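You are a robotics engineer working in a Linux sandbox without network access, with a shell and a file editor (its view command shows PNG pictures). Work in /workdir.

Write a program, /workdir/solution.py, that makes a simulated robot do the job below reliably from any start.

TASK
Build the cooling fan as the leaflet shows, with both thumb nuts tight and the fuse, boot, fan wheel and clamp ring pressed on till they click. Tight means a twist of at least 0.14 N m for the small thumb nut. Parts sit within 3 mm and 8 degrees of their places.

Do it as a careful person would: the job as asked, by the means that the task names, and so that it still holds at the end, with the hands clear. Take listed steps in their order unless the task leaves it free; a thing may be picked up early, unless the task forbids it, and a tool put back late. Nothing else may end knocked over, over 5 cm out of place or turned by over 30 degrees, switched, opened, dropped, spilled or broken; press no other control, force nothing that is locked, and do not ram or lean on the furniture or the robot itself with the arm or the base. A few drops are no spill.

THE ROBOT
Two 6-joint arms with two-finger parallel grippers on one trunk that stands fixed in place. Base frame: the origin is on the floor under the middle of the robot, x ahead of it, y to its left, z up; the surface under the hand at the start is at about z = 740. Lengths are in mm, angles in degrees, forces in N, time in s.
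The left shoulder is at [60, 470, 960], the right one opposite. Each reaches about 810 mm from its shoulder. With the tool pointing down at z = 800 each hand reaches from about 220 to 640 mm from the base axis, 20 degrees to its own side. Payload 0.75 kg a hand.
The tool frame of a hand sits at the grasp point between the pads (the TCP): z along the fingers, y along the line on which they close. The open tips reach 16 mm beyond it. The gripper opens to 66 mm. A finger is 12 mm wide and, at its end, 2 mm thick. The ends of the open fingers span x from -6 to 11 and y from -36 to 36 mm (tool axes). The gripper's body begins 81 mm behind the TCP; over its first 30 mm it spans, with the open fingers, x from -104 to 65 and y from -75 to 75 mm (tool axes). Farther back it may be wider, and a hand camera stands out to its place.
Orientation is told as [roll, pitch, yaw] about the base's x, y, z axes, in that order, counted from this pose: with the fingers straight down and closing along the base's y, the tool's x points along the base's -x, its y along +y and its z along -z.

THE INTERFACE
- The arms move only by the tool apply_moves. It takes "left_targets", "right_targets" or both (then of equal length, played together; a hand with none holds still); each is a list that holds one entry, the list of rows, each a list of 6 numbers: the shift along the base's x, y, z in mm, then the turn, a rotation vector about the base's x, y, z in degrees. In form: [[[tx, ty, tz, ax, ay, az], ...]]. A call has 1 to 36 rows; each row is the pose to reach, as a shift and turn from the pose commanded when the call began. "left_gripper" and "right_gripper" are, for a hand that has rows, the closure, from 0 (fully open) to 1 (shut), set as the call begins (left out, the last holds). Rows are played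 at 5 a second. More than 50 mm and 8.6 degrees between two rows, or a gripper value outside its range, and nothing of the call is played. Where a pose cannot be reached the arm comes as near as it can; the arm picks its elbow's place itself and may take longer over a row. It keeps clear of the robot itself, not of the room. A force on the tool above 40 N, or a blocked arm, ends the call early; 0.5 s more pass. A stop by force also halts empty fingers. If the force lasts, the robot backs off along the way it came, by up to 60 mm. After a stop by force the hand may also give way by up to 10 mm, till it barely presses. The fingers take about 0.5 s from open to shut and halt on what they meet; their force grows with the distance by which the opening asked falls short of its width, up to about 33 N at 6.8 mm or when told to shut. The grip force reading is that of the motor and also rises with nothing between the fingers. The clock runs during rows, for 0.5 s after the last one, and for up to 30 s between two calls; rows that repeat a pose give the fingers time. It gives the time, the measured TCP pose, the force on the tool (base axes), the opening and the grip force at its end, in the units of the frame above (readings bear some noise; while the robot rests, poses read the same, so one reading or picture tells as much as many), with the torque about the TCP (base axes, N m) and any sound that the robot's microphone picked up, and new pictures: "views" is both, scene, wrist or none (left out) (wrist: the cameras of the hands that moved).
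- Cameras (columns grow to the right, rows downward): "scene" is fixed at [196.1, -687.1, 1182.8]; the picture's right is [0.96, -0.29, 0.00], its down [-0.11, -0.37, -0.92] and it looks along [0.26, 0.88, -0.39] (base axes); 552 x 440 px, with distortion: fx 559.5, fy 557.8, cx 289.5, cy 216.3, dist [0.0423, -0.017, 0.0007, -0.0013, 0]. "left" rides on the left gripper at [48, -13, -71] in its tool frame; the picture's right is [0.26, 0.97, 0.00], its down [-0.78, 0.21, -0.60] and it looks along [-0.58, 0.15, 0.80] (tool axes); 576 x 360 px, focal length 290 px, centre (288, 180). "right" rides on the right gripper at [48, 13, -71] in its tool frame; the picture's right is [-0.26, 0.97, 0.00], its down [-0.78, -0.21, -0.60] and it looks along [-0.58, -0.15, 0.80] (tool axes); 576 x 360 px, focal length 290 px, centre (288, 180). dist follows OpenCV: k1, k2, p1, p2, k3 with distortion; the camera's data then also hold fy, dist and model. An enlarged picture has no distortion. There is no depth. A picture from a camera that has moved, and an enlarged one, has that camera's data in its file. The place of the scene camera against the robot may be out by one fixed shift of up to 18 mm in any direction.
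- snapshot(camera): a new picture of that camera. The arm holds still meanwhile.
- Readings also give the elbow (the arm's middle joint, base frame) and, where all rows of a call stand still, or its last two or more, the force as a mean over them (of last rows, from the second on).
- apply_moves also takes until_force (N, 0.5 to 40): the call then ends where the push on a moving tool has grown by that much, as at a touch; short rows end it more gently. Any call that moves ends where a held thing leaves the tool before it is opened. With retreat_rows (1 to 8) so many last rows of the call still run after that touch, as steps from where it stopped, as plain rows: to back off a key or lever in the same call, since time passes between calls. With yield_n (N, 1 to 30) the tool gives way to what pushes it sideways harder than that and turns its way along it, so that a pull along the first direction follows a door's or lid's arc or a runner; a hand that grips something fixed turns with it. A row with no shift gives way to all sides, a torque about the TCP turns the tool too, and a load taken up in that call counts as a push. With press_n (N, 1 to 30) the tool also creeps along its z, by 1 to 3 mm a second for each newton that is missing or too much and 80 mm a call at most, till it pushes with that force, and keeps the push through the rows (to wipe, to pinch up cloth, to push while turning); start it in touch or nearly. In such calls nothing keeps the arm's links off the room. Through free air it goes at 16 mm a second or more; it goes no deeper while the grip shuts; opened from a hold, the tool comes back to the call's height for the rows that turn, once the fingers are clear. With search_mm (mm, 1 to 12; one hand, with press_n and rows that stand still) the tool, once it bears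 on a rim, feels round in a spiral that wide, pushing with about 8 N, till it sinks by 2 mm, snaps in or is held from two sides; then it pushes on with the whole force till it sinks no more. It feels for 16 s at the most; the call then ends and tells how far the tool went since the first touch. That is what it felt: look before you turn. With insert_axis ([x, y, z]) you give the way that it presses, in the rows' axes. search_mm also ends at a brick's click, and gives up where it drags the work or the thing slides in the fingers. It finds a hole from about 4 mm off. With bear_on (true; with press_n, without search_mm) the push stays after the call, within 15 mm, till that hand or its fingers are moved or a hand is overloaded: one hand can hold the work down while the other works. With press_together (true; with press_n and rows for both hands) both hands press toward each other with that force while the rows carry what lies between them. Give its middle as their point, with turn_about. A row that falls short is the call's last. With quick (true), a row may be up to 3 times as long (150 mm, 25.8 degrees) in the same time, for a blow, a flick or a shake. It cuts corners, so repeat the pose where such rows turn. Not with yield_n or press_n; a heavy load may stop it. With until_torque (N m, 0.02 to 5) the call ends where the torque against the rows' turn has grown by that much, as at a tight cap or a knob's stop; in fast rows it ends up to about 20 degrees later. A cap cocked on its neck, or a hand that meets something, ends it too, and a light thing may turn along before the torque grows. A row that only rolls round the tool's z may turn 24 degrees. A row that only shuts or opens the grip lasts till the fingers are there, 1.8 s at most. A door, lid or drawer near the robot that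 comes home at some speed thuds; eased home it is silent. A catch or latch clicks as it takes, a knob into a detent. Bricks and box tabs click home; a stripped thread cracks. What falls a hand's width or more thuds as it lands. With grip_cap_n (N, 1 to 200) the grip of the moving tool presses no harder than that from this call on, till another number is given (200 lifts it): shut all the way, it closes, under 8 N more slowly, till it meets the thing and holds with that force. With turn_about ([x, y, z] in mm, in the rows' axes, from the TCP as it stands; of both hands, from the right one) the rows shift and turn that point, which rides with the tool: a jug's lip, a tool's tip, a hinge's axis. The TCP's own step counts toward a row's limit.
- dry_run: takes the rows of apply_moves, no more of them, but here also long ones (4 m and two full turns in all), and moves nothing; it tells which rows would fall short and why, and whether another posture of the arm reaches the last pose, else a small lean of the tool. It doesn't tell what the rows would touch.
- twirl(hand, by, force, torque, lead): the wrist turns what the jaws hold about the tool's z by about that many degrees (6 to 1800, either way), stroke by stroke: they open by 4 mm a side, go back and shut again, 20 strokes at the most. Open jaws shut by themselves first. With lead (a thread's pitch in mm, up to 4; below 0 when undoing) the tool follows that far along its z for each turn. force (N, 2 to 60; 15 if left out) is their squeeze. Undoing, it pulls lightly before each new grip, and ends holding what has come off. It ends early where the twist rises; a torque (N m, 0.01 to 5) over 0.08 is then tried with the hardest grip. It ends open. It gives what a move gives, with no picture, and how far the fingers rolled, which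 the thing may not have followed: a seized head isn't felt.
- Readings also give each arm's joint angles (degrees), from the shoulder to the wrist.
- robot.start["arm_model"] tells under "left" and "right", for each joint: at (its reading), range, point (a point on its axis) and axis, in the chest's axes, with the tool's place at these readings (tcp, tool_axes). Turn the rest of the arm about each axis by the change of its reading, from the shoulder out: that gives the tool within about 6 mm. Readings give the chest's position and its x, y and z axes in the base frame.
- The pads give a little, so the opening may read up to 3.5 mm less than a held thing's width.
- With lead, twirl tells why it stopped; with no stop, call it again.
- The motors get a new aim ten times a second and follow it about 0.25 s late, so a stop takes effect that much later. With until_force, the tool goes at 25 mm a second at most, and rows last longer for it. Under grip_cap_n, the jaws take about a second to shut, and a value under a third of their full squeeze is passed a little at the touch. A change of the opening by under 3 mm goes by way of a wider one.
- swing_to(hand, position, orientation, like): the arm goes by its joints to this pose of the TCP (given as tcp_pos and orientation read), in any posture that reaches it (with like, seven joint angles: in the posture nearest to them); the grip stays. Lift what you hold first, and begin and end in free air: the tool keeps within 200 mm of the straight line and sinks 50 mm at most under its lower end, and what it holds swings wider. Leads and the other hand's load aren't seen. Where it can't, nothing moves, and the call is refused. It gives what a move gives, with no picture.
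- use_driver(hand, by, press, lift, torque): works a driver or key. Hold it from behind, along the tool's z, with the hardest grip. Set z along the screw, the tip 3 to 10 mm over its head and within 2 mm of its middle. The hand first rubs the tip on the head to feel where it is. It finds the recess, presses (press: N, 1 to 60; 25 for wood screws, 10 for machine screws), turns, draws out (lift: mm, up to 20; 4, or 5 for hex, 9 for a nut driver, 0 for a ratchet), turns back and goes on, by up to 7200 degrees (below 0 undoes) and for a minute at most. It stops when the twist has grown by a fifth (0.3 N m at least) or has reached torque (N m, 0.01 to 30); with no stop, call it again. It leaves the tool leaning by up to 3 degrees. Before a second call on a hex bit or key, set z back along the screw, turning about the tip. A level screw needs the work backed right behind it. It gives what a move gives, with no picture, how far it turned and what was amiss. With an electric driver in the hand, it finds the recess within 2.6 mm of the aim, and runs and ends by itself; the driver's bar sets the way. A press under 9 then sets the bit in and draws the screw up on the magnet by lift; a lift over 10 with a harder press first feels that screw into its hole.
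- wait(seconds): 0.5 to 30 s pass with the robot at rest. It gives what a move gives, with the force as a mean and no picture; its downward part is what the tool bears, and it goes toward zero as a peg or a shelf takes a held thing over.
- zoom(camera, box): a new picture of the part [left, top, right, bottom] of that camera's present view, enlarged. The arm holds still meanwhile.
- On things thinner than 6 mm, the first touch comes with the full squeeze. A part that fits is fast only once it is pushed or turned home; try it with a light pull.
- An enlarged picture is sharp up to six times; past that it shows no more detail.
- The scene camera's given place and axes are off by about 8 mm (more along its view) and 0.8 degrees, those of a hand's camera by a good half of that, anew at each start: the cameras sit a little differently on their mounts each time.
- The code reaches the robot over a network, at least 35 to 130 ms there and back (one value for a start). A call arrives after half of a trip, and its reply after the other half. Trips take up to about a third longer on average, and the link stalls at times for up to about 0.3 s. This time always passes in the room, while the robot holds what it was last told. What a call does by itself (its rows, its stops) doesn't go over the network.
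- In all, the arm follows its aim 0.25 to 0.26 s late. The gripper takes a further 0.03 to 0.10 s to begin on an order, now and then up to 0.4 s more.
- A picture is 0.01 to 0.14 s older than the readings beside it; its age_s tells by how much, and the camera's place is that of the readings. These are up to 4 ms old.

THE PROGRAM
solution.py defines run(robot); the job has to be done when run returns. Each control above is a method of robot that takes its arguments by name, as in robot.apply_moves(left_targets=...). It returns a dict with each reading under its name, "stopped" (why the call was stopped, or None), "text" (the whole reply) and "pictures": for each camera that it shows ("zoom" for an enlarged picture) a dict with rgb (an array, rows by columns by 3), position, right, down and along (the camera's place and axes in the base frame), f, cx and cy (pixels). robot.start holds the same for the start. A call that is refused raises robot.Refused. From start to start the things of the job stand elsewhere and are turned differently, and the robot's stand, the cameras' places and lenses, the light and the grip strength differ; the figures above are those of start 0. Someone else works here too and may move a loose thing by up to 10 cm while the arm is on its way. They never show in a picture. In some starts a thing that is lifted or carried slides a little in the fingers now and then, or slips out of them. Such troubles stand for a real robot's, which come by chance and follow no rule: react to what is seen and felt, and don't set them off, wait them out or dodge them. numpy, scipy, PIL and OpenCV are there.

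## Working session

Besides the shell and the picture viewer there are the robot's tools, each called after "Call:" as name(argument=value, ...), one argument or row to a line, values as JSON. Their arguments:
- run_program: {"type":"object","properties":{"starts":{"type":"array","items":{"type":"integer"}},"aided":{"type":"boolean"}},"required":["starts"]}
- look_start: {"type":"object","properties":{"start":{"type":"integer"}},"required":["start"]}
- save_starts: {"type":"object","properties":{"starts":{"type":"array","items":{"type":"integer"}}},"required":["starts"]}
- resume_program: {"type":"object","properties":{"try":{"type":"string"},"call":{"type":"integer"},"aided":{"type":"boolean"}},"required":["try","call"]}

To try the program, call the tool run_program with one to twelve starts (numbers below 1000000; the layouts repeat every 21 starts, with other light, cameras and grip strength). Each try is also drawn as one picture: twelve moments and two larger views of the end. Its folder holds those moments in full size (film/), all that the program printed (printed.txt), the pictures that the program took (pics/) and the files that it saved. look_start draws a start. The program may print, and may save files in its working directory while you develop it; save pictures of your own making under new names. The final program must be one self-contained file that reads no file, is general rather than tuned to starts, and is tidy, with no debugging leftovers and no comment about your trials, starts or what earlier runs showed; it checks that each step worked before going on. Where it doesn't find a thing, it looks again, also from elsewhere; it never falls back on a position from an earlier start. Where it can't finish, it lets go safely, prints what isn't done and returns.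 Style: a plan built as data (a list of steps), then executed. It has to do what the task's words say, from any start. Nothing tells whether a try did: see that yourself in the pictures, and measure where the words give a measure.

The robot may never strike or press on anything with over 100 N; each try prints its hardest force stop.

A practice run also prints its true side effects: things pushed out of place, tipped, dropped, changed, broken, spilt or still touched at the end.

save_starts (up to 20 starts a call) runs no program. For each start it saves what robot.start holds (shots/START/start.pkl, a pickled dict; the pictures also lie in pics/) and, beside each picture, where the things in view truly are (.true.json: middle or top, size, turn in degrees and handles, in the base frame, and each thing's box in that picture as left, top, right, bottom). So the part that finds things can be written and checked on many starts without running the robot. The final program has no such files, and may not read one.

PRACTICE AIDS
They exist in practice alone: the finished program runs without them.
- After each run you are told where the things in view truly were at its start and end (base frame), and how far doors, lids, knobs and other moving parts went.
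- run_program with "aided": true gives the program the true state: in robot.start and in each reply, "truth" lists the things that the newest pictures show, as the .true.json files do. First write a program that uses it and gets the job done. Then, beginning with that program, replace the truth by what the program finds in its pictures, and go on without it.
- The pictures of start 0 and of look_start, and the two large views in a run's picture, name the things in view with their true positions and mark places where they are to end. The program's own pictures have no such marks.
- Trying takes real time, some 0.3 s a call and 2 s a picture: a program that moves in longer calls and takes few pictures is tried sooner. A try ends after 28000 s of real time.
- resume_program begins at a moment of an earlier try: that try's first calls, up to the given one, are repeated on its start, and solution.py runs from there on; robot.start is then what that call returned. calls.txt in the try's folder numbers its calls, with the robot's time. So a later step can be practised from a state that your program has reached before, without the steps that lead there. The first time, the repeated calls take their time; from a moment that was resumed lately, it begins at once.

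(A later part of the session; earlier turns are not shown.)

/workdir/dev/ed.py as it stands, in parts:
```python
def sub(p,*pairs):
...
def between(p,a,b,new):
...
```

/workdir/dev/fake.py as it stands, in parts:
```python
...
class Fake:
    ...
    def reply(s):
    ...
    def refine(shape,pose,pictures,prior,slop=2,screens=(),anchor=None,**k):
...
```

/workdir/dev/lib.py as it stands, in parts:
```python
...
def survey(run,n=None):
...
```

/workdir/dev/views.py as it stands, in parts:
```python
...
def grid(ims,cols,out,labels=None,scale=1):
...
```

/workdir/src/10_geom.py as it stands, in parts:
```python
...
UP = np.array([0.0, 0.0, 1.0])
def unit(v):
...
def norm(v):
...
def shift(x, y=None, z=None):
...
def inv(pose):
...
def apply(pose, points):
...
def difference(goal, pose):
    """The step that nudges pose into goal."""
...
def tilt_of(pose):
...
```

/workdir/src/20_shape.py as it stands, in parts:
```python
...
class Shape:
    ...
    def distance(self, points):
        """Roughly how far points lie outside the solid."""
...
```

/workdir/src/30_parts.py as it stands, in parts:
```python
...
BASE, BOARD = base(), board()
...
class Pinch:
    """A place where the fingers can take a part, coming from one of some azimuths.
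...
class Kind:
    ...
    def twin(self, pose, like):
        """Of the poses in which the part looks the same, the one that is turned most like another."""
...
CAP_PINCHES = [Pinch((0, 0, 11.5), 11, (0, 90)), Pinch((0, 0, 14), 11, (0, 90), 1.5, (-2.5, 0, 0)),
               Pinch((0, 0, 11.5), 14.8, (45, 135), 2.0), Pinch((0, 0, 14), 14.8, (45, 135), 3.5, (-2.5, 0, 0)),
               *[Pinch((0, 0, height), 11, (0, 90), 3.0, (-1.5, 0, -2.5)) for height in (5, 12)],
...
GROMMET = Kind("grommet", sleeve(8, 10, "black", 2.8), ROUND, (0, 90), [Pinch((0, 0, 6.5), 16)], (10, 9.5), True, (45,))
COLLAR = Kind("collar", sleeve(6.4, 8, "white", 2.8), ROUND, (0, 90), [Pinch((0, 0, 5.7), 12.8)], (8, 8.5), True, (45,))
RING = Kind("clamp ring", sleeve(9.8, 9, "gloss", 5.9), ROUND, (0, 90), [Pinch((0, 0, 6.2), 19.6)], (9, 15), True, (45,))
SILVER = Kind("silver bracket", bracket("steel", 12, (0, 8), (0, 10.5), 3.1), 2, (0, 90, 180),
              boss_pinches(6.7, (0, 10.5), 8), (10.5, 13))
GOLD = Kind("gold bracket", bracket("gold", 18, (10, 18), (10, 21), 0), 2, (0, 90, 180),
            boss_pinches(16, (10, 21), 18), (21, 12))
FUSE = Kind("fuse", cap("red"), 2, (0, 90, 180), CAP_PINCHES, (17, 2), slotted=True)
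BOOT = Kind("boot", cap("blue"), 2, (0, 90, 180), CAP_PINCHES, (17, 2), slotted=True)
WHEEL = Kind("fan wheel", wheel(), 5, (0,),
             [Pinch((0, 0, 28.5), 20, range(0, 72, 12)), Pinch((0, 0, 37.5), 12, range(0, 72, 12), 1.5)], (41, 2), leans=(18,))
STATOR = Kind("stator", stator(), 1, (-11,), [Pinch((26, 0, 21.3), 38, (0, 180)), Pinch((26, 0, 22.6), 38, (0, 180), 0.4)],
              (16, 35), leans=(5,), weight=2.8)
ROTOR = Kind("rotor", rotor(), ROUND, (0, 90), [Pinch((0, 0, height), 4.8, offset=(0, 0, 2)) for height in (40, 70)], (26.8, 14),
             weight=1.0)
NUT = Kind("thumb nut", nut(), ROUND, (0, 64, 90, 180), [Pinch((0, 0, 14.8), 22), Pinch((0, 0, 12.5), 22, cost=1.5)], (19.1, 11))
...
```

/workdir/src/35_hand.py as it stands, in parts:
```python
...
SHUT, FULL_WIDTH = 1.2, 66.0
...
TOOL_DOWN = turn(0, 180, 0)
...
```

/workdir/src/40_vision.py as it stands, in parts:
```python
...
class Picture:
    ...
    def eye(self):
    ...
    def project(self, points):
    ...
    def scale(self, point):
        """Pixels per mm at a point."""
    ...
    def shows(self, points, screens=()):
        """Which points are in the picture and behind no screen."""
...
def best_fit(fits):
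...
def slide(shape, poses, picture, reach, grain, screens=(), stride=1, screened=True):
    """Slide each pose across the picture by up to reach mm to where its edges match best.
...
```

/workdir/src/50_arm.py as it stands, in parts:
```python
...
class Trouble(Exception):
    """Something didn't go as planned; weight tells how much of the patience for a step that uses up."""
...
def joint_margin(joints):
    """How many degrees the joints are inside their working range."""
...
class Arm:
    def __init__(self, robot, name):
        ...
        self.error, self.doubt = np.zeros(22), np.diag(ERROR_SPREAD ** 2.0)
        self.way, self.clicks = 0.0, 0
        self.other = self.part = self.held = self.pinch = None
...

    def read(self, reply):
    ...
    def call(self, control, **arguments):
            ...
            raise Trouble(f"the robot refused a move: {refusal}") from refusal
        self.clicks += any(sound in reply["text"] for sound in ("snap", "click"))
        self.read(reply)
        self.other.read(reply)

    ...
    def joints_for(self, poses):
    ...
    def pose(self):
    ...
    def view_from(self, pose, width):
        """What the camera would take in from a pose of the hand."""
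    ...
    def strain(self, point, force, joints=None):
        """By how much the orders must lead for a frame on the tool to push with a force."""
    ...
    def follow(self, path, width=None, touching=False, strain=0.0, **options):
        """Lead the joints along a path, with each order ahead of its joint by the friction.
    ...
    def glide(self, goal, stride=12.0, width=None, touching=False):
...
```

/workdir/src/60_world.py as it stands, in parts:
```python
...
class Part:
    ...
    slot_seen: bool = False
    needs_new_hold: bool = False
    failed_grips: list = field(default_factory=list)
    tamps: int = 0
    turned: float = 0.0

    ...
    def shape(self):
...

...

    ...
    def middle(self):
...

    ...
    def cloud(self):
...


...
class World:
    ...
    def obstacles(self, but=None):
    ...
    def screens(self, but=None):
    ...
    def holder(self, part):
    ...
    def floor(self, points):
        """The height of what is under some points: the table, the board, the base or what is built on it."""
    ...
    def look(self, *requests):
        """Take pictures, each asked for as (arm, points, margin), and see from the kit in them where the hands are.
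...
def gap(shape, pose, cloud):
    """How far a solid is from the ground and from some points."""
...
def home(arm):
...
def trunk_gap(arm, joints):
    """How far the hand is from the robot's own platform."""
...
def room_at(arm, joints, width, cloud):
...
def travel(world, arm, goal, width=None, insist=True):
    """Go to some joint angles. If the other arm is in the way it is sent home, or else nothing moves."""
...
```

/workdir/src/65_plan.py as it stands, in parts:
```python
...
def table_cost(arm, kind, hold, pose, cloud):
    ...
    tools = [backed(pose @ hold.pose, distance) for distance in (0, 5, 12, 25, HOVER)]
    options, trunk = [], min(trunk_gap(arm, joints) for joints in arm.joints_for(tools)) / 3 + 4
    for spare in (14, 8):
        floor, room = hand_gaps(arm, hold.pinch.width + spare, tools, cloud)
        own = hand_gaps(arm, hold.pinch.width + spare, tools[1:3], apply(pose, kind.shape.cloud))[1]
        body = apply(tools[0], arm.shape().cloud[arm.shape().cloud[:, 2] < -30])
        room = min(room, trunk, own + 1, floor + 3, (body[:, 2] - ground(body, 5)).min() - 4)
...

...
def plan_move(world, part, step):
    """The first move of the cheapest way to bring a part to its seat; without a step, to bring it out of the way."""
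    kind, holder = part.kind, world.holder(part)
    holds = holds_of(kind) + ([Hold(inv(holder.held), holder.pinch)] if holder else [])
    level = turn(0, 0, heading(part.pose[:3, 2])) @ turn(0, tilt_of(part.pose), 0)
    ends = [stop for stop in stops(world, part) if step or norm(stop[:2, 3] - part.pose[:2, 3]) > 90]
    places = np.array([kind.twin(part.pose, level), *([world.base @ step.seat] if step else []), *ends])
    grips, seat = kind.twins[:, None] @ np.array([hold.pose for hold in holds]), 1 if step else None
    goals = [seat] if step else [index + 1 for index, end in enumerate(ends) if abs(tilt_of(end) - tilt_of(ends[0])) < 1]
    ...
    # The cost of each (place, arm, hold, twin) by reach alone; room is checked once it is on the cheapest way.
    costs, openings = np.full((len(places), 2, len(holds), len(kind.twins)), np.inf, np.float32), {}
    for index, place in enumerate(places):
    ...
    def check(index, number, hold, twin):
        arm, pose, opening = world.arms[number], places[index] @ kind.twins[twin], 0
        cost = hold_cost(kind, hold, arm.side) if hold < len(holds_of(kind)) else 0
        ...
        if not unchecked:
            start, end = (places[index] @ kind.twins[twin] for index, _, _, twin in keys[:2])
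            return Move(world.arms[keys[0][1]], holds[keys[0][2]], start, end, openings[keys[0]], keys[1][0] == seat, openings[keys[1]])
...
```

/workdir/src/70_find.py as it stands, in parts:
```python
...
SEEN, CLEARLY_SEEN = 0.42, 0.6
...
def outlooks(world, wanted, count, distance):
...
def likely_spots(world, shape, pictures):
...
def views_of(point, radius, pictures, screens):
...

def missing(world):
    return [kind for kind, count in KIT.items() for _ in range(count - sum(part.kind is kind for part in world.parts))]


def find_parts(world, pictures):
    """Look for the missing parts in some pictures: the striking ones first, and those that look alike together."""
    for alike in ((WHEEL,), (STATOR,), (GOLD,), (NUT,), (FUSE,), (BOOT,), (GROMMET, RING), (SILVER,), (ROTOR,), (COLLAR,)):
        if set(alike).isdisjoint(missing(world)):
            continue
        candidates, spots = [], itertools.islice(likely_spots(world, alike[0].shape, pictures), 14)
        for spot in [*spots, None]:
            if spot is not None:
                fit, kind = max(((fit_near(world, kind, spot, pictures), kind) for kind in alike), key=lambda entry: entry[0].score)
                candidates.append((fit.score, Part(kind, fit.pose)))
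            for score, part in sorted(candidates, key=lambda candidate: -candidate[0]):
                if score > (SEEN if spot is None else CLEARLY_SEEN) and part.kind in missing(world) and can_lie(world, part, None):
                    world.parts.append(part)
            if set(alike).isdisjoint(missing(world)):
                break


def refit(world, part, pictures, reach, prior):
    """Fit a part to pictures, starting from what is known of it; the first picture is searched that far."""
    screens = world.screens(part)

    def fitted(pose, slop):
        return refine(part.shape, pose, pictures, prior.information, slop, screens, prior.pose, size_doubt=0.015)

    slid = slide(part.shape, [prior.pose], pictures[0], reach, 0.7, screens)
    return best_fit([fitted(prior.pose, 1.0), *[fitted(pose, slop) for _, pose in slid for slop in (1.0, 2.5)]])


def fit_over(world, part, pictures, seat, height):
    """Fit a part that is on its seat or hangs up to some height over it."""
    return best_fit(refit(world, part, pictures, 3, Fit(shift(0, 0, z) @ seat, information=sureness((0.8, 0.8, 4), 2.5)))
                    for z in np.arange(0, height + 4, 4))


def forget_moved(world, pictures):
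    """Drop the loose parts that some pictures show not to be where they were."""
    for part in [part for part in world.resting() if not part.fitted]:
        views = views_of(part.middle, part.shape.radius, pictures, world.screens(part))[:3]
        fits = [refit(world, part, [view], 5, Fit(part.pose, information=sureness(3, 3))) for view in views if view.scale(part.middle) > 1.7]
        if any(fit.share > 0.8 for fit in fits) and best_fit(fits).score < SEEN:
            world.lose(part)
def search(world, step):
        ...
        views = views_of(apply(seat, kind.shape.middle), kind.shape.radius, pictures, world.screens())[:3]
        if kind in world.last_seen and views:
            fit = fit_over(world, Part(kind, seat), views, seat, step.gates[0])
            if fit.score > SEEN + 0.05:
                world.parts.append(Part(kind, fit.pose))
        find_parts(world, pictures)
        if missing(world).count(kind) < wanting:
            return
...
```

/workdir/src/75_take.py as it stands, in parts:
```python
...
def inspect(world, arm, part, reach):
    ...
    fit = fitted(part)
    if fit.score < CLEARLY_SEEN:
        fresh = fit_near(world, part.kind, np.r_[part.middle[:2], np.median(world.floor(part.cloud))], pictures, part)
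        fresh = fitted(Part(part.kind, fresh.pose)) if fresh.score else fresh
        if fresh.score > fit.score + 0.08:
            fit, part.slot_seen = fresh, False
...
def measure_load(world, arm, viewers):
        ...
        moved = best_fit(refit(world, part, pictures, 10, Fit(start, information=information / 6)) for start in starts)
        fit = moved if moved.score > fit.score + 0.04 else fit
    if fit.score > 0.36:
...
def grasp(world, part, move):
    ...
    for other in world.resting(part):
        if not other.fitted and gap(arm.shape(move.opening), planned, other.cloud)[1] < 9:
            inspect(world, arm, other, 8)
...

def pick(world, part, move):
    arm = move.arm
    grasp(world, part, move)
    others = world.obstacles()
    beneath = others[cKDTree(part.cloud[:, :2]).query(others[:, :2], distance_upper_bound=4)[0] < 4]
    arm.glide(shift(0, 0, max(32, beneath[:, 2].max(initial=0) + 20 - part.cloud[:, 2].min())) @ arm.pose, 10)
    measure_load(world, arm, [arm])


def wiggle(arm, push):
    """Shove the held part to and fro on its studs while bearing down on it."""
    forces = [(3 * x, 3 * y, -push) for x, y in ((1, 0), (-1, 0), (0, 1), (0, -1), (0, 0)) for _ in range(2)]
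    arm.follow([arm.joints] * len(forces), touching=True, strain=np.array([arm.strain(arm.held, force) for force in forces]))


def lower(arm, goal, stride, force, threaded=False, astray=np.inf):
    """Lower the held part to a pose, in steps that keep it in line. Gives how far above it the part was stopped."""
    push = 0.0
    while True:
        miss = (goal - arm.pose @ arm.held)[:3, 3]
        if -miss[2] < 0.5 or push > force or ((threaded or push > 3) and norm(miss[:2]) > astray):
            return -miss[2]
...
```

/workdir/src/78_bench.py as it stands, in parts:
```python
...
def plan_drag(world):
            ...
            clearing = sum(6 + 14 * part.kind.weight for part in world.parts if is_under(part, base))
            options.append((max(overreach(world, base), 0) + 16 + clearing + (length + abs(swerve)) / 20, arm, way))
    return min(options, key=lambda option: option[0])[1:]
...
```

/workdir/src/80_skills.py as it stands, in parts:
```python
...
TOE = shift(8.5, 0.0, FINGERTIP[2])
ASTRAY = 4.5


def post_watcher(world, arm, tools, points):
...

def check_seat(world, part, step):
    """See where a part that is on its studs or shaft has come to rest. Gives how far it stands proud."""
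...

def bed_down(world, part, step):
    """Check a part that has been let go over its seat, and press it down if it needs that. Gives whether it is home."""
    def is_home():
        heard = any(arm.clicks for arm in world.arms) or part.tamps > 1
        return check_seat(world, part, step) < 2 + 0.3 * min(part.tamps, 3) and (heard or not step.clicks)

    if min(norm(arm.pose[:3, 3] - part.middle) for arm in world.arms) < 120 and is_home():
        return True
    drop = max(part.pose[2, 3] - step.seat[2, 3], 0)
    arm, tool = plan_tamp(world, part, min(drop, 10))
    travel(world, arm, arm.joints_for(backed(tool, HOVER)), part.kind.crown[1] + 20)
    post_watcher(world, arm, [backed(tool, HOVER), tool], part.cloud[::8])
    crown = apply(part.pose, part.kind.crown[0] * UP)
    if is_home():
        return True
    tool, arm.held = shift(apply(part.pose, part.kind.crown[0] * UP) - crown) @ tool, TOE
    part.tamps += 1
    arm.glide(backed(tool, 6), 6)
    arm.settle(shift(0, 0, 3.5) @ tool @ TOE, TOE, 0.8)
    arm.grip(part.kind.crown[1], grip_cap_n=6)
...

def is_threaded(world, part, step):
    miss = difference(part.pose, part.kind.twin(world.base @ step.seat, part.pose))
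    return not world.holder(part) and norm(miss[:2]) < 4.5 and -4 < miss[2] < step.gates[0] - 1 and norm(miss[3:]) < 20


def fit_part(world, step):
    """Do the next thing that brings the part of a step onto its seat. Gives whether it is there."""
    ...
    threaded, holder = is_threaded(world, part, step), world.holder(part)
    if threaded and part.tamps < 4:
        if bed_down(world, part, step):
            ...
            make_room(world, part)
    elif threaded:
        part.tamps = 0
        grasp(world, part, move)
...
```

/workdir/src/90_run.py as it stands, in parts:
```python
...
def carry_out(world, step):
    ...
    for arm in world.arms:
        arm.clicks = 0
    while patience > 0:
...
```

View /tmp/a.png

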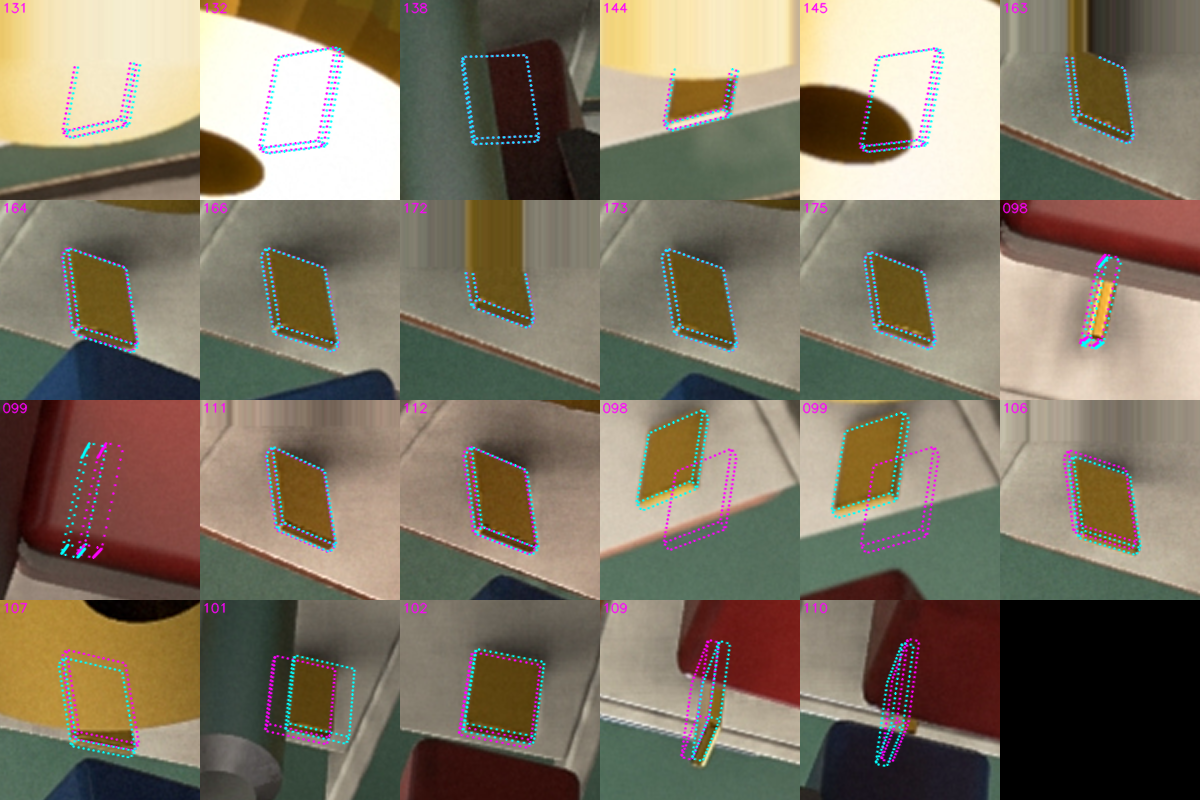

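```bash
cd /workdir/dev; export OMP_NUM_THREADS=1; cat det2.py | head -30; ls ../runs/036_start1/survey*; cat > det3.py <<'EOF'
from lib import *
import sys
def check(run,n,kind,where,top=14):
    w,P=survey(run,n); where=np.array(where,float)
    if not w.parts:
        find_parts(w,P); w.parts=[p for p in w.parts if p.kind is not kind]
    S=list(itertools.islice(likely_spots(w,kind.shape,P),60))
    r=[i for i,s in enumerate(S) if norm((s-where)[:2])<14]
    V=views_of(where,kind.shape.radius,P,w.screens())
    f=fit_near(w,kind,S[r[0]] if r else where,P)
    print(n,'rank',r,'views',[round(float(v.scale(where)),1) for v in V],'fit %.2f'%f.score,f.pose[:3,3])
    print('   others',[(tuple(map(int,s[:2])),round(float(fit_near(w,kind,s,P).score),2)) for s in S[:top]])
    return [cv2.resize(cv2.getRectSubPix(v.rgb,(100,100),tuple(map(float,v.project(where)))),(250,250)) for v in V[:3]]
if __name__=='__main__':
    ims=[]
    for n in (128,520,586,638): ims+=check('036_start1',n,COLLAR,(-45,316,-12))
    grid(ims,5,'/tmp/a.png',['']*len(ims),1)
EOF
python det3.py
```

```text
from lib import *
import lib
def dbg(s,name,*at):
    w,P,T=loadsurvey(s); t=min([t for t in T if t.kind.name==name],key=lambda t:norm(t.middle[:2]-at) if at else 0); k=t.kind
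    order=[WHEEL,STATOR,GOLD,NUT,FUSE,BOOT,RING,GROMMET,ROTOR,SILVER,COLLAR]
    w.parts=[Part({x.name:x for x in KIT}[n],p) for n,p in pickle.load(open(f'/tmp/found{s}.pkl','rb'))]; w.parts=[p for p in w.parts if order.index(p.kind)<order.index(k)]
    sp=list(itertools.islice(likely_spots(w,k.shape,P),10)); print(s,name,t.middle,[round(norm((x-t.middle)[:2])) for x in sp])
    orig=lib._m.verified
    def spy(shape,pose,first,pics,scr):
        f=orig(shape,pose,first,pics,scr); V=views_of(apply(f.pose,shape.middle),shape.radius,pics,scr)[:4]
        print('  ',P.index(first),'%.2f'%f.score,apply(f.pose,shape.middle).round(),round(tilt_of(f.pose)),['%d: %.2f %.2f %.1f'%(P.index(v),(g:=refine(shape,f.pose,[v],sureness(1,.5),1,scr)).score,colour_match(shape,g.pose,v,scr),g.share) for v in V]); return f
    lib._m.verified=spy; fit_near(w,k,min(sp,key=lambda x:norm(x-t.middle)),P); lib._m.verified=orig
../runs/036_start1/survey128.pkl
../runs/036_start1/survey520.pkl
../runs/036_start1/survey586.pkl
../runs/036_start1/survey638.pkl
128 rank [2] views [2.8, 2.4, 2.3, 1.4, 1.2, 1.2] fit 0.55 [-43.46 316.36 -13.12]
   others [((-114, -318), 0.36), ((30, 26), 0.0), ((-46, 318), 0.55), ((26, -26), 0.23), ((18, 22), 0.0), ((22, 10), 0.58), ((2, 22), 0.0), ((34, 54), 0.0), ((34, 14), 0.0), ((-14, -42), 0.0), ((-10, 30), 0.26), ((-2, -34), 0.0), ((-14, 42), 0.0), ((-42, -54), 0.0)]
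520 rank [] views [] fit 0.00 [0. 0. 0.]
   others [((62, -346), 0.0), ((130, -178), 0.0), ((18, 10), 0.0), ((126, -150), 0.0), ((22, -6), 0.19), ((-10, 2), 0.22), ((122, -138), 0.48), ((26, -18), 0.0), ((134, -162), 0.0), ((66, -358), 0.0), ((134, -130), 0.14), ((42, -54), 0.11), ((134, 258), 0.52), ((42, 54), 0.32)]
586 rank [18] views [4.1, 3.9] fit 0.72 [-44.79 317.06 -10.84]
   others [((22, 10), 0.45), ((-46, -426), 0.43), ((-2, -306), 0.0), ((-46, -402), 0.32), ((-2, -270), 0.0), ((-26, -438), 0.0), ((-50, -414), 0.43), ((-22, -402), 0.03), ((-22, -302), 0.0), ((2, -318), 0.0), ((-22, -266), 0.0), ((-30, -370), 0.36), ((-26, -390), 0.36), ((-22, -426), 0.45)]
638 rank [2, 27, 32, 33] views [1.7] fit 0.54 [-45.29 317.25 -11.14]
   others [((18, 6), 0.37), ((22, -6), 0.0), ((-46, 318), 0.54), ((26, -18), 0.0), ((30, 10), 0.0), ((42, -54), 0.29), ((-170, 198), 0.0), ((38, 50), 0.11), ((-42, 46), 0.0), ((70, 58), 0.0), ((50, -66), 0.0), ((10, -18), 0.23), ((-10, -6), 0.0), ((14, 18), 0.0)]
```

View /tmp/a.png

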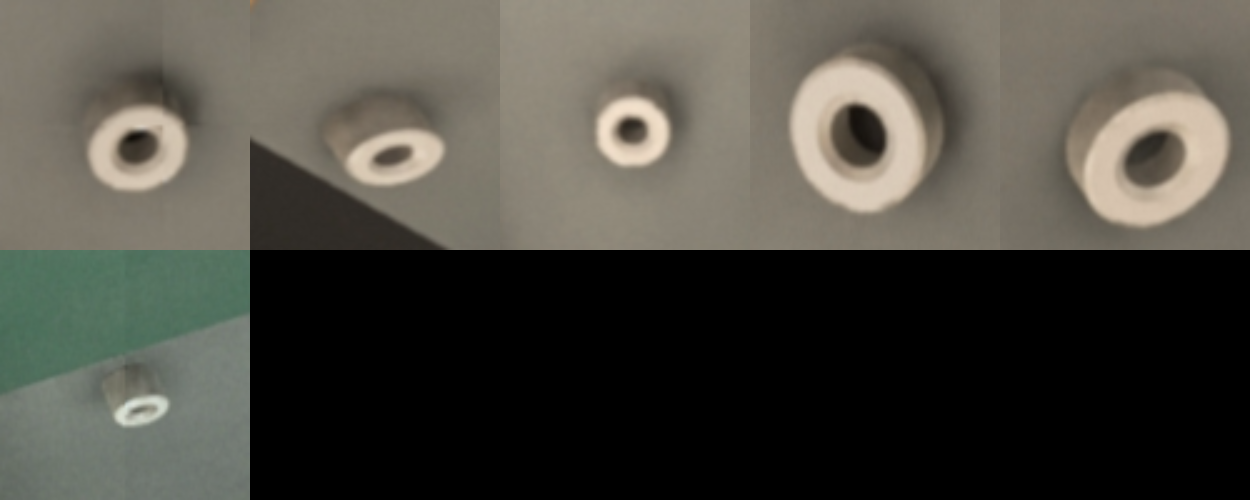

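```bash
cd /workdir; sed -n '1,108p' src/70_find.py
```

```text
# ---------------------------------------------------------------------------
# Finding the kit, and learning from it how the arms' readings err
# ---------------------------------------------------------------------------

def aimed(arm, focus, azimuth, slope, distance):
    """The tool pose from which the camera looks at a point."""
    along = apply(turn(0, 0, azimuth) @ turn(0, slope, 0), (1, 0, 0))
    tool = leaning(azimuth, 54 - slope)
    tool = swing((tool @ arm.mount)[:3, 2], along) @ tool
    return placed(tool @ arm.mount, focus - distance * along) @ inv(arm.mount)


def facing(arm, focus, swerve, slope, distance):
    """The same, with the azimuth counted from the line between the shoulder and the point."""
    return aimed(arm, np.array(focus, float), heading(focus - arm.shoulder[:3, 3]) + swerve, slope, distance)


def scene_picture(world, raw):
    camera = shift(raw["position"])
    camera[:3, :3] = Rotation.from_matrix(np.transpose([raw["right"], raw["down"], raw["along"]])).as_matrix()
    return Picture(raw, world.robot_base @ camera)


def spot_kit(world, picture):
    guesses = [shift(x, y, 0) @ turn(0, 0, yaw) for x in range(-120, 121, 60) for y in range(-280, 281, 70) for yaw in range(-8, 9, 4)]
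    starts = [placed(pose, picture.on_level(picture.project(pose[:3, 3]), 0))
              for _, pose in slide(world.bench, guesses, picture, 45, 4, stride=2)[:8]]
    return best_fit(refine(world.bench, pose, [picture], sureness((30, 30, 8), (1.5, 1.5, 4)), 8) for pose in starts)


def find_kit(world):
    def pictures():
        height, width = world.robot.start["pictures"]["scene"]["rgb"].shape[:2]
        yield scene_picture(world, world.robot.zoom(camera="scene", box=[0, 0, width, height])["pictures"]["zoom"])
        for arm in world.arms:
            travel(world, arm, arm.joints_for(facing(arm, (0, 0, 0), 0, 50, 420)))
            world.pause()
            yield arm.snapshot()

    for picture in pictures():
        fit = spot_kit(world, picture)
        if fit.score > 0.42:
            world.place_kit(inv(world.robot_base) @ upright(fit.pose, 0))
            return
    raise Trouble("the fan's base is nowhere to be seen")


def calibrate(world, arm):
    """Learn how the camera sits on the hand and where the hand truly is."""
    stations = []
    for swerve, slope, distance in ((-15, 44, 370), (20, 38, 330), (0, 30, 280)):
        posts = arm.joints_for([facing(arm, (0, 0, 80), swerve * arm.side, slope, distance + more) for more in range(0, 300, 30)])
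        travel(world, arm, posts[np.argmax(np.minimum(joint_margin(posts), 15))], FULL_WIDTH)
        world.pause()
        stations.append((arm.joints, world.robot.snapshot(camera=arm.name)["pictures"][arm.name]))
    arm.find_mount([world.robot.start["pictures"][arm.name], *[raw for _, raw in stations]])
    fits = []
    for arm.joints, raw in stations:
        arm.forget(150)
        fits.append(world.take_bearings(arm, [arm.picture(raw)]))
    if not any(fits):
        raise Trouble(f"the {arm.name} hand doesn't see the fan's base")
    travel(world, arm, home(arm))


# ---------------------------------------------------------------------------
# Finding the loose parts
# ---------------------------------------------------------------------------

# Shares of a part's edges that have to be found.
SEEN, CLEARLY_SEEN = 0.42, 0.6


def get_ready(world, _):
    for arm in world.arms:
        arm.swing_to(home(arm))
    find_kit(world)
    for arm in world.arms:
        calibrate(world, arm)
    return True


def bench_cells(world, step, height=7.0):
    """Points over the ground, all over the stretch of bench where parts may lie, and which are in the open."""
    x, y = np.meshgrid(np.arange(-370, 160, step), np.arange(-470, 471, step), indexing="ij")
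    cells = np.dstack([x, y, x * 0.0])
    cells[..., 2] = world.floor(cells.reshape(-1, 3)).reshape(x.shape) + height
    return cells, (apply(inv(world.robot_base), cells)[..., 0] > 215) & (LEAFLET.distance(cells) > 6)


def outlooks(world, wanted, count, distance):
    """Arms and tool poses from which some points are seen best, each from as many sides as can be."""
    spacing = max(np.ptp(wanted, axis=0)) / 9 + 20
    foci = np.unique((wanted / spacing).round() * spacing * (1, 1, 0), axis=0)
    posts = [(arm, facing(arm, focus, swerve, slope, distance)) for arm in world.arms for focus in foci
             for swerve, slope in ((0, 72), (0, 56), (0, 40), (-40, 50), (40, 50))]
    posts = [(arm, tool) for arm, tool in posts if joint_margin(arm.joints_for(tool)) > 10
             and trunk_gap(arm, arm.joints_for(tool)) > 30]
    views = [arm.view_from(tool, FULL_WIDTH) for arm, tool in posts]
    sharpness = np.array([view.shows(wanted, [(BASE, world.base)]) * view.holds(view.project(wanted), 12)
                          * np.minimum(1.1 * distance / np.linalg.norm(wanted - view.eye, axis=1), 1) ** 2 for view in views])
    need, chosen = np.ones(len(wanted)), []
    for _ in range(count):
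        chosen.append(int(np.argmax(sharpness @ need)))
        need *= 1 - 0.7 * sharpness[chosen[-1]]
        sharpness *= [[0.6 if norm(view.eye - views[chosen[-1]].eye) < 90 else 1] for view in views]
    return sorted((posts[index] for index in chosen), key=lambda post: (post[0].side, post[0].side * post[1][1, 3]))
```

```bash
cd /workdir; cp -r src /tmp/src_bak4; python - <<'EOF'
exec(open('/workdir/dev/ed.py').read())
sub('src/70_find.py',
("""    posts = [(arm, tool) for arm, tool in posts if joint_margin(arm.joints_for(tool)) > 10
             and trunk_gap(arm, arm.joints_for(tool)) > 30]
    views = [arm.view_from(tool, FULL_WIDTH) for arm, tool in posts]
    sharpness = np.array([view.shows(wanted, [(BASE, world.base)]) * view.holds(view.project(wanted), 12)
""","""    posts = [(arm, tool) for arm, tool in posts if joint_margin(joints := arm.joints_for(tool)) > 10
             and trunk_gap(arm, joints) > 30 and room_at(arm, joints, FULL_WIDTH, cloud) > 19]
    if not posts:
        raise Trouble("there is no place to look from")
    views = [arm.view_from(tool, FULL_WIDTH) for arm, tool in posts]
    sharpness = np.array([view.shows(wanted, [(world.fan, np.eye(4))]) * view.holds(view.project(wanted), 12)
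"""),
("""    spacing = max(np.ptp(wanted, axis=0)) / 9 + 20
""","""    spacing, cloud = max(np.ptp(wanted, axis=0)) / 9 + 20, world.obstacles()[::10]
"""),
("""def missing(world):
""","""def fit_afresh(world, part, pictures):
    return fit_near(world, part.kind, np.r_[part.middle[:2], np.median(world.floor(part.cloud))], pictures, part)


def missing(world):
"""))
between('src/70_find.py','def find_parts(world, pictures):','def fit_over(','''def find_parts(world, pictures):
    """Look for the missing parts in some pictures: the striking ones first, and those that look alike together.

    Those that are clearly seen are noted. Gives the doubtful ones, the likeliest first.
    """
    suspects = []
    for alike in ((WHEEL,), (STATOR,), (GOLD,), (NUT,), (FUSE,), (BOOT,), (GROMMET, RING), (SILVER,), (ROTOR,), (COLLAR,)):
        spots = itertools.islice(likely_spots(world, alike[0].shape, pictures), 14 if alike[0].shape.radius > 20 else 24)
        while not set(alike).isdisjoint(missing(world)) and (spot := next(spots, None)) is not None:
            fit, kind = max(((fit_near(world, kind, spot, pictures), kind) for kind in alike), key=lambda entry: entry[0].score)
            if fit.score > CLEARLY_SEEN and kind in missing(world):
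                world.parts.append(Part(kind, fit.pose))
            elif fit.score > SEEN - 0.05:
                suspects.append((fit.score - 0.1 * (spot[2] > 10), Part(kind, fit.pose)))
    return [part for _, part in sorted(suspects, key=lambda suspect: -suspect[0])]


def confirm(world, part):
    """Look from nearby and from two sides at what may be a part, and note it if it is one."""
    pictures = []
    for arm, tool in outlooks(world, part.cloud[::len(part.cloud) // 30], 2, 220 + part.shape.radius):
        travel(world, arm, arm.joints_for(tool), FULL_WIDTH)
        pictures += world.look((arm, part.cloud, 32))
    fit = fit_afresh(world, part, pictures)
    if fit.score > SEEN + 0.04:
        world.parts.append(Part(part.kind, fit.pose))


def refit(world, part, pictures, reach, prior):
    """Fit a part to pictures, starting from what is known of it; the first picture is searched that far."""
    screens = world.screens(part)

    def fitted(pose, slop):
        fit = refine(part.shape, pose, pictures, prior.information, slop, screens, prior.pose, size_doubt=0.015)
        return replace(fit, score=fit.score * min(0.3 + 2 * fit.share, 1))

    slid = slide(part.shape, [prior.pose], pictures[0], reach, 0.7, screens)
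    return best_fit([fitted(prior.pose, 1.0), *[fitted(pose, slop) for _, pose in slid for slop in (1.0, 2.5)]])


def is_doubtful(fit):
    return fit.score < CLEARLY_SEEN or abs(fit.grown) > 0.035


''')
sub('src/70_find.py',
("""        if kind in world.last_seen and views:
            fit = fit_over(world, Part(kind, seat), views, seat, step.gates[0])
            if fit.score > SEEN + 0.05:
                world.parts.append(Part(kind, fit.pose))
        find_parts(world, pictures)
""","""        if kind in world.last_seen and norm((world.last_seen[kind] - seat[:3, 3])[:2]) < 25 and views:
            fit = fit_over(world, Part(kind, seat), views, seat, step.gates[0])
            if fit.score > SEEN + 0.08:
                world.parts.append(Part(kind, fit.pose))
        for suspect in find_parts(world, pictures)[:8]:
            if suspect.kind in missing(world) and can_lie(world, suspect, None):
                confirm(world, suspect)
"""))
sub('src/75_take.py',
("""    if fit.score < CLEARLY_SEEN:
        fresh = fit_near(world, part.kind, np.r_[part.middle[:2], np.median(world.floor(part.cloud))], pictures, part)
        fresh = fitted(Part(part.kind, fresh.pose)) if fresh.score else fresh
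""","""    if is_doubtful(fit):
        fresh = fit_afresh(world, part, pictures)
        fresh = fitted(Part(part.kind, part.kind.twin(fresh.pose, part.pose))) if fresh.score else fresh
"""),
("""    if fit.score < CLEARLY_SEEN:
        swung""","""    if is_doubtful(fit):
        swung"""),
("moved if moved.score > fit.score + 0.04 else fit","moved if moved.score > max(fit.score, SEEN) + 0.04 else fit"),
("gap(arm.shape(move.opening), planned, other.cloud)[1] < 9:","arm.shape(move.opening).distance(apply(inv(planned), other.cloud)).min() < 9:"),
("""    push = 0.0
    while True:
        miss = (goal - arm.pose @ arm.held)[:3, 3]
""","""    push, width = 0.0, arm.width
    while True:
        if arm.part and arm.width < width - 2:
            arm.part.needs_new_hold, arm.part.slot_seen = True, False
            raise Trouble(f"the {arm.part.kind.name} has turned in the fingers")
        miss = (goal - arm.pose @ arm.held)[:3, 3]
"""))
between('src/75_take.py','def pick(world, part, move):','def wiggle(','''def pick(world, part, move):
    """Take a part and lift it, away from what stands beside it and pulling harder if it is stuck."""
    arm = move.arm
    grasp(world, part, move)
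    others, start = world.obstacles(), arm.pose
    near = others[cKDTree(part.cloud[:, :2]).query(others[:, :2], distance_upper_bound=5)[0] < 5]
    beside = near[near[:, 2] > part.middle[2]]
    away = (part.middle - beside).sum(0) * (1, 1, 0) / max(len(beside), 1)
    arm.glide(shift(10 * UP + (4 * unit(away) if norm(away) > 5 and part.shape.radius < 20 else 0)) @ start, 6, touching=True)
    for pull in (8, 14, 20, 25, None):
        if arm.pose[2, 3] > start[2, 3] + 4.5:
            break
        if not pull:
            release(world, arm)
            raise Trouble(f"the {part.kind.name} is stuck", 2)
        arm.follow([arm.joints_for(shift(0, 0, 5) @ start)], touching=True, strain=arm.strain(arm.held, pull * UP))
    arm.glide(shift(0, 0, max(24, near[:, 2].max(initial=0) + 13 - part.cloud[:, 2].min())) @ arm.pose, 10)
    measure_load(world, arm, [arm])


''')
sub('src/78_bench.py',("max(overreach(world, base), 0) + 16 + clearing","max(overreach(world, base), 0) + 5 + clearing"))
sub('src/30_parts.py',
("(45, 135), 2.0), Pinch((0, 0, 14), 14.8, (45, 135), 3.5,","(45, 135), 18.0), Pinch((0, 0, 14), 14.8, (45, 135), 19.5,"),
("""[Pinch((0, 0, 6.2), 19.6)], (9, 15), True, (45,))""","""[Pinch((0, 0, z), 19.6) for z in (6.2, 2.8)], (9, 15),
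            True, (45,))"""))
sub('src/60_world.py',("""    needs_new_hold: bool = False
""","""    needs_new_hold: bool = False
    has_a_top: bool = False
"""))
sub('src/50_arm.py',("""        self.clicks += any(sound in reply["text"] for sound in ("snap", "click"))
""","""        for sound in re.findall(r"\\b(snap|click|pop)\\b", reply["text"]):
            self.clicked = self.other.clicked = sound != "pop"
"""),("self.way, self.clicks = 0.0, 0","self.way, self.clicked = 0.0, False"))
sub('src/90_run.py',("arm.clicks = 0","arm.clicked = False"))
sub('src/65_plan.py',
("""    kind, holder = part.kind, world.holder(part)
    holds =""","""    kind, holder = part.kind, world.holder(part)
    twins = kind.twins[:kind.spins] if part.has_a_top else kind.twins
    holds ="""),
("grips, seat = kind.twins[:, None]","grips, seat = twins[:, None]"),
("len(holds), len(kind.twins))","len(holds), len(twins))"),
("places[index] @ kind.twins[twin], 0","places[index] @ twins[twin], 0"),
("(places[index] @ kind.twins[twin] for","(places[index] @ twins[twin] for"),
("""    options, trunk = [], min(trunk_gap(arm, joints) for joints in arm.joints_for(tools)) / 3 + 4
""","""    options, trunk = [], min(trunk_gap(arm, joints) for joints in arm.joints_for(tools)) / 3 + 4
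    shut = gap(arm.shape(hold.pinch.width), tools[0], cloud)[1]
    if shut < 0.2:
        return np.inf, 0
"""))
between('src/80_skills.py','def bed_down(','    drop = max(','''def bed_down(world, part, step):
    """Check a part that has been let go over its seat, and press it down if it needs that. Gives whether it is home.

    A part whose ends look alike and which doesn't click when it is pressed home is the wrong way up.
    """
    def is_home():
        is_down = check_seat(world, part, step) < 2 + 0.3 * min(part.tamps, 3)
        is_mute = step.clicks and not world.arms[0].clicked
        if is_down and is_mute and part.tamps and part.kind.reversible:
            part.pose, part.has_a_top, part.tamps = part.kind.twin(part.pose, TOOL_DOWN), True, 0
            raise Trouble(f"the {part.kind.name} doesn't click", 2)
        if part.kind.slotted and abs(seat_miss(world, part, step)[5]) > 6.5:
            part.tamps = MOST_TAMPS
            raise Trouble(f"the {part.kind.name} sits askew")
        return is_down and (not is_mute or part.tamps > 1)

    if min(norm(arm.pose[:3, 3] - part.middle) for arm in world.arms) < 120 and is_home():
        return True
''')
sub('src/80_skills.py',
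("""def is_threaded(world, part, step):
    miss = difference(part.pose, part.kind.twin(world.base @ step.seat, part.pose))
    return not world.holder(part) and norm(miss[:2]) < 4.5 and -4 < miss[2] < step.gates[0] - 1 and norm(miss[3:]) < 20
""","""def is_threaded(world, part, step):
    miss = seat_miss(world, part, step)
    if world.holder(part) or part.has_a_top and tilt_of(part.pose) > 90:
        return False
    return norm(miss[:2]) < 4.5 and -4 < miss[2] < step.gates[0] - 1 and norm(miss[3:] * (1, 1, 0.6)) < 20
"""),
("""def check_seat(""","""def seat_miss(world, part, step):
    return difference(part.pose, part.kind.twin(world.base @ step.seat, part.pose))


def check_seat("""),
("ASTRAY = 4.5\n","ASTRAY = 4.5\nMOST_TAMPS = 4\n"),
("part.tamps < 4:","part.tamps < MOST_TAMPS:"),
("    elif threaded:\n","    elif threaded and move.is_last:\n"))
EOF
head -30 src/10_geom.py; grep -n "TOOL_DOWN =" src/*.py
```

```text
import contextlib
import copy
import functools
import itertools
from dataclasses import dataclass, field, replace

import cv2
import numpy as np
from scipy.linalg import block_diag
from scipy.spatial import ConvexHull, cKDTree
from scipy.spatial.transform import Rotation

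# ---------------------------------------------------------------------------
# Poses: 4 x 4 matrices, in mm and degrees
# ---------------------------------------------------------------------------

UP = np.array([0.0, 0.0, 1.0])


def unit(v):
    v = np.asarray(v, float)
    return v / (np.linalg.norm(v, axis=-1, keepdims=True) + 1e-12)


def norm(v):
    return float(np.linalg.norm(v))


def wrap(angle, period=360.0):
    return (angle + period / 2) % period - period / 2
src/35_hand.py:9:TOOL_DOWN = turn(0, 180, 0)
```

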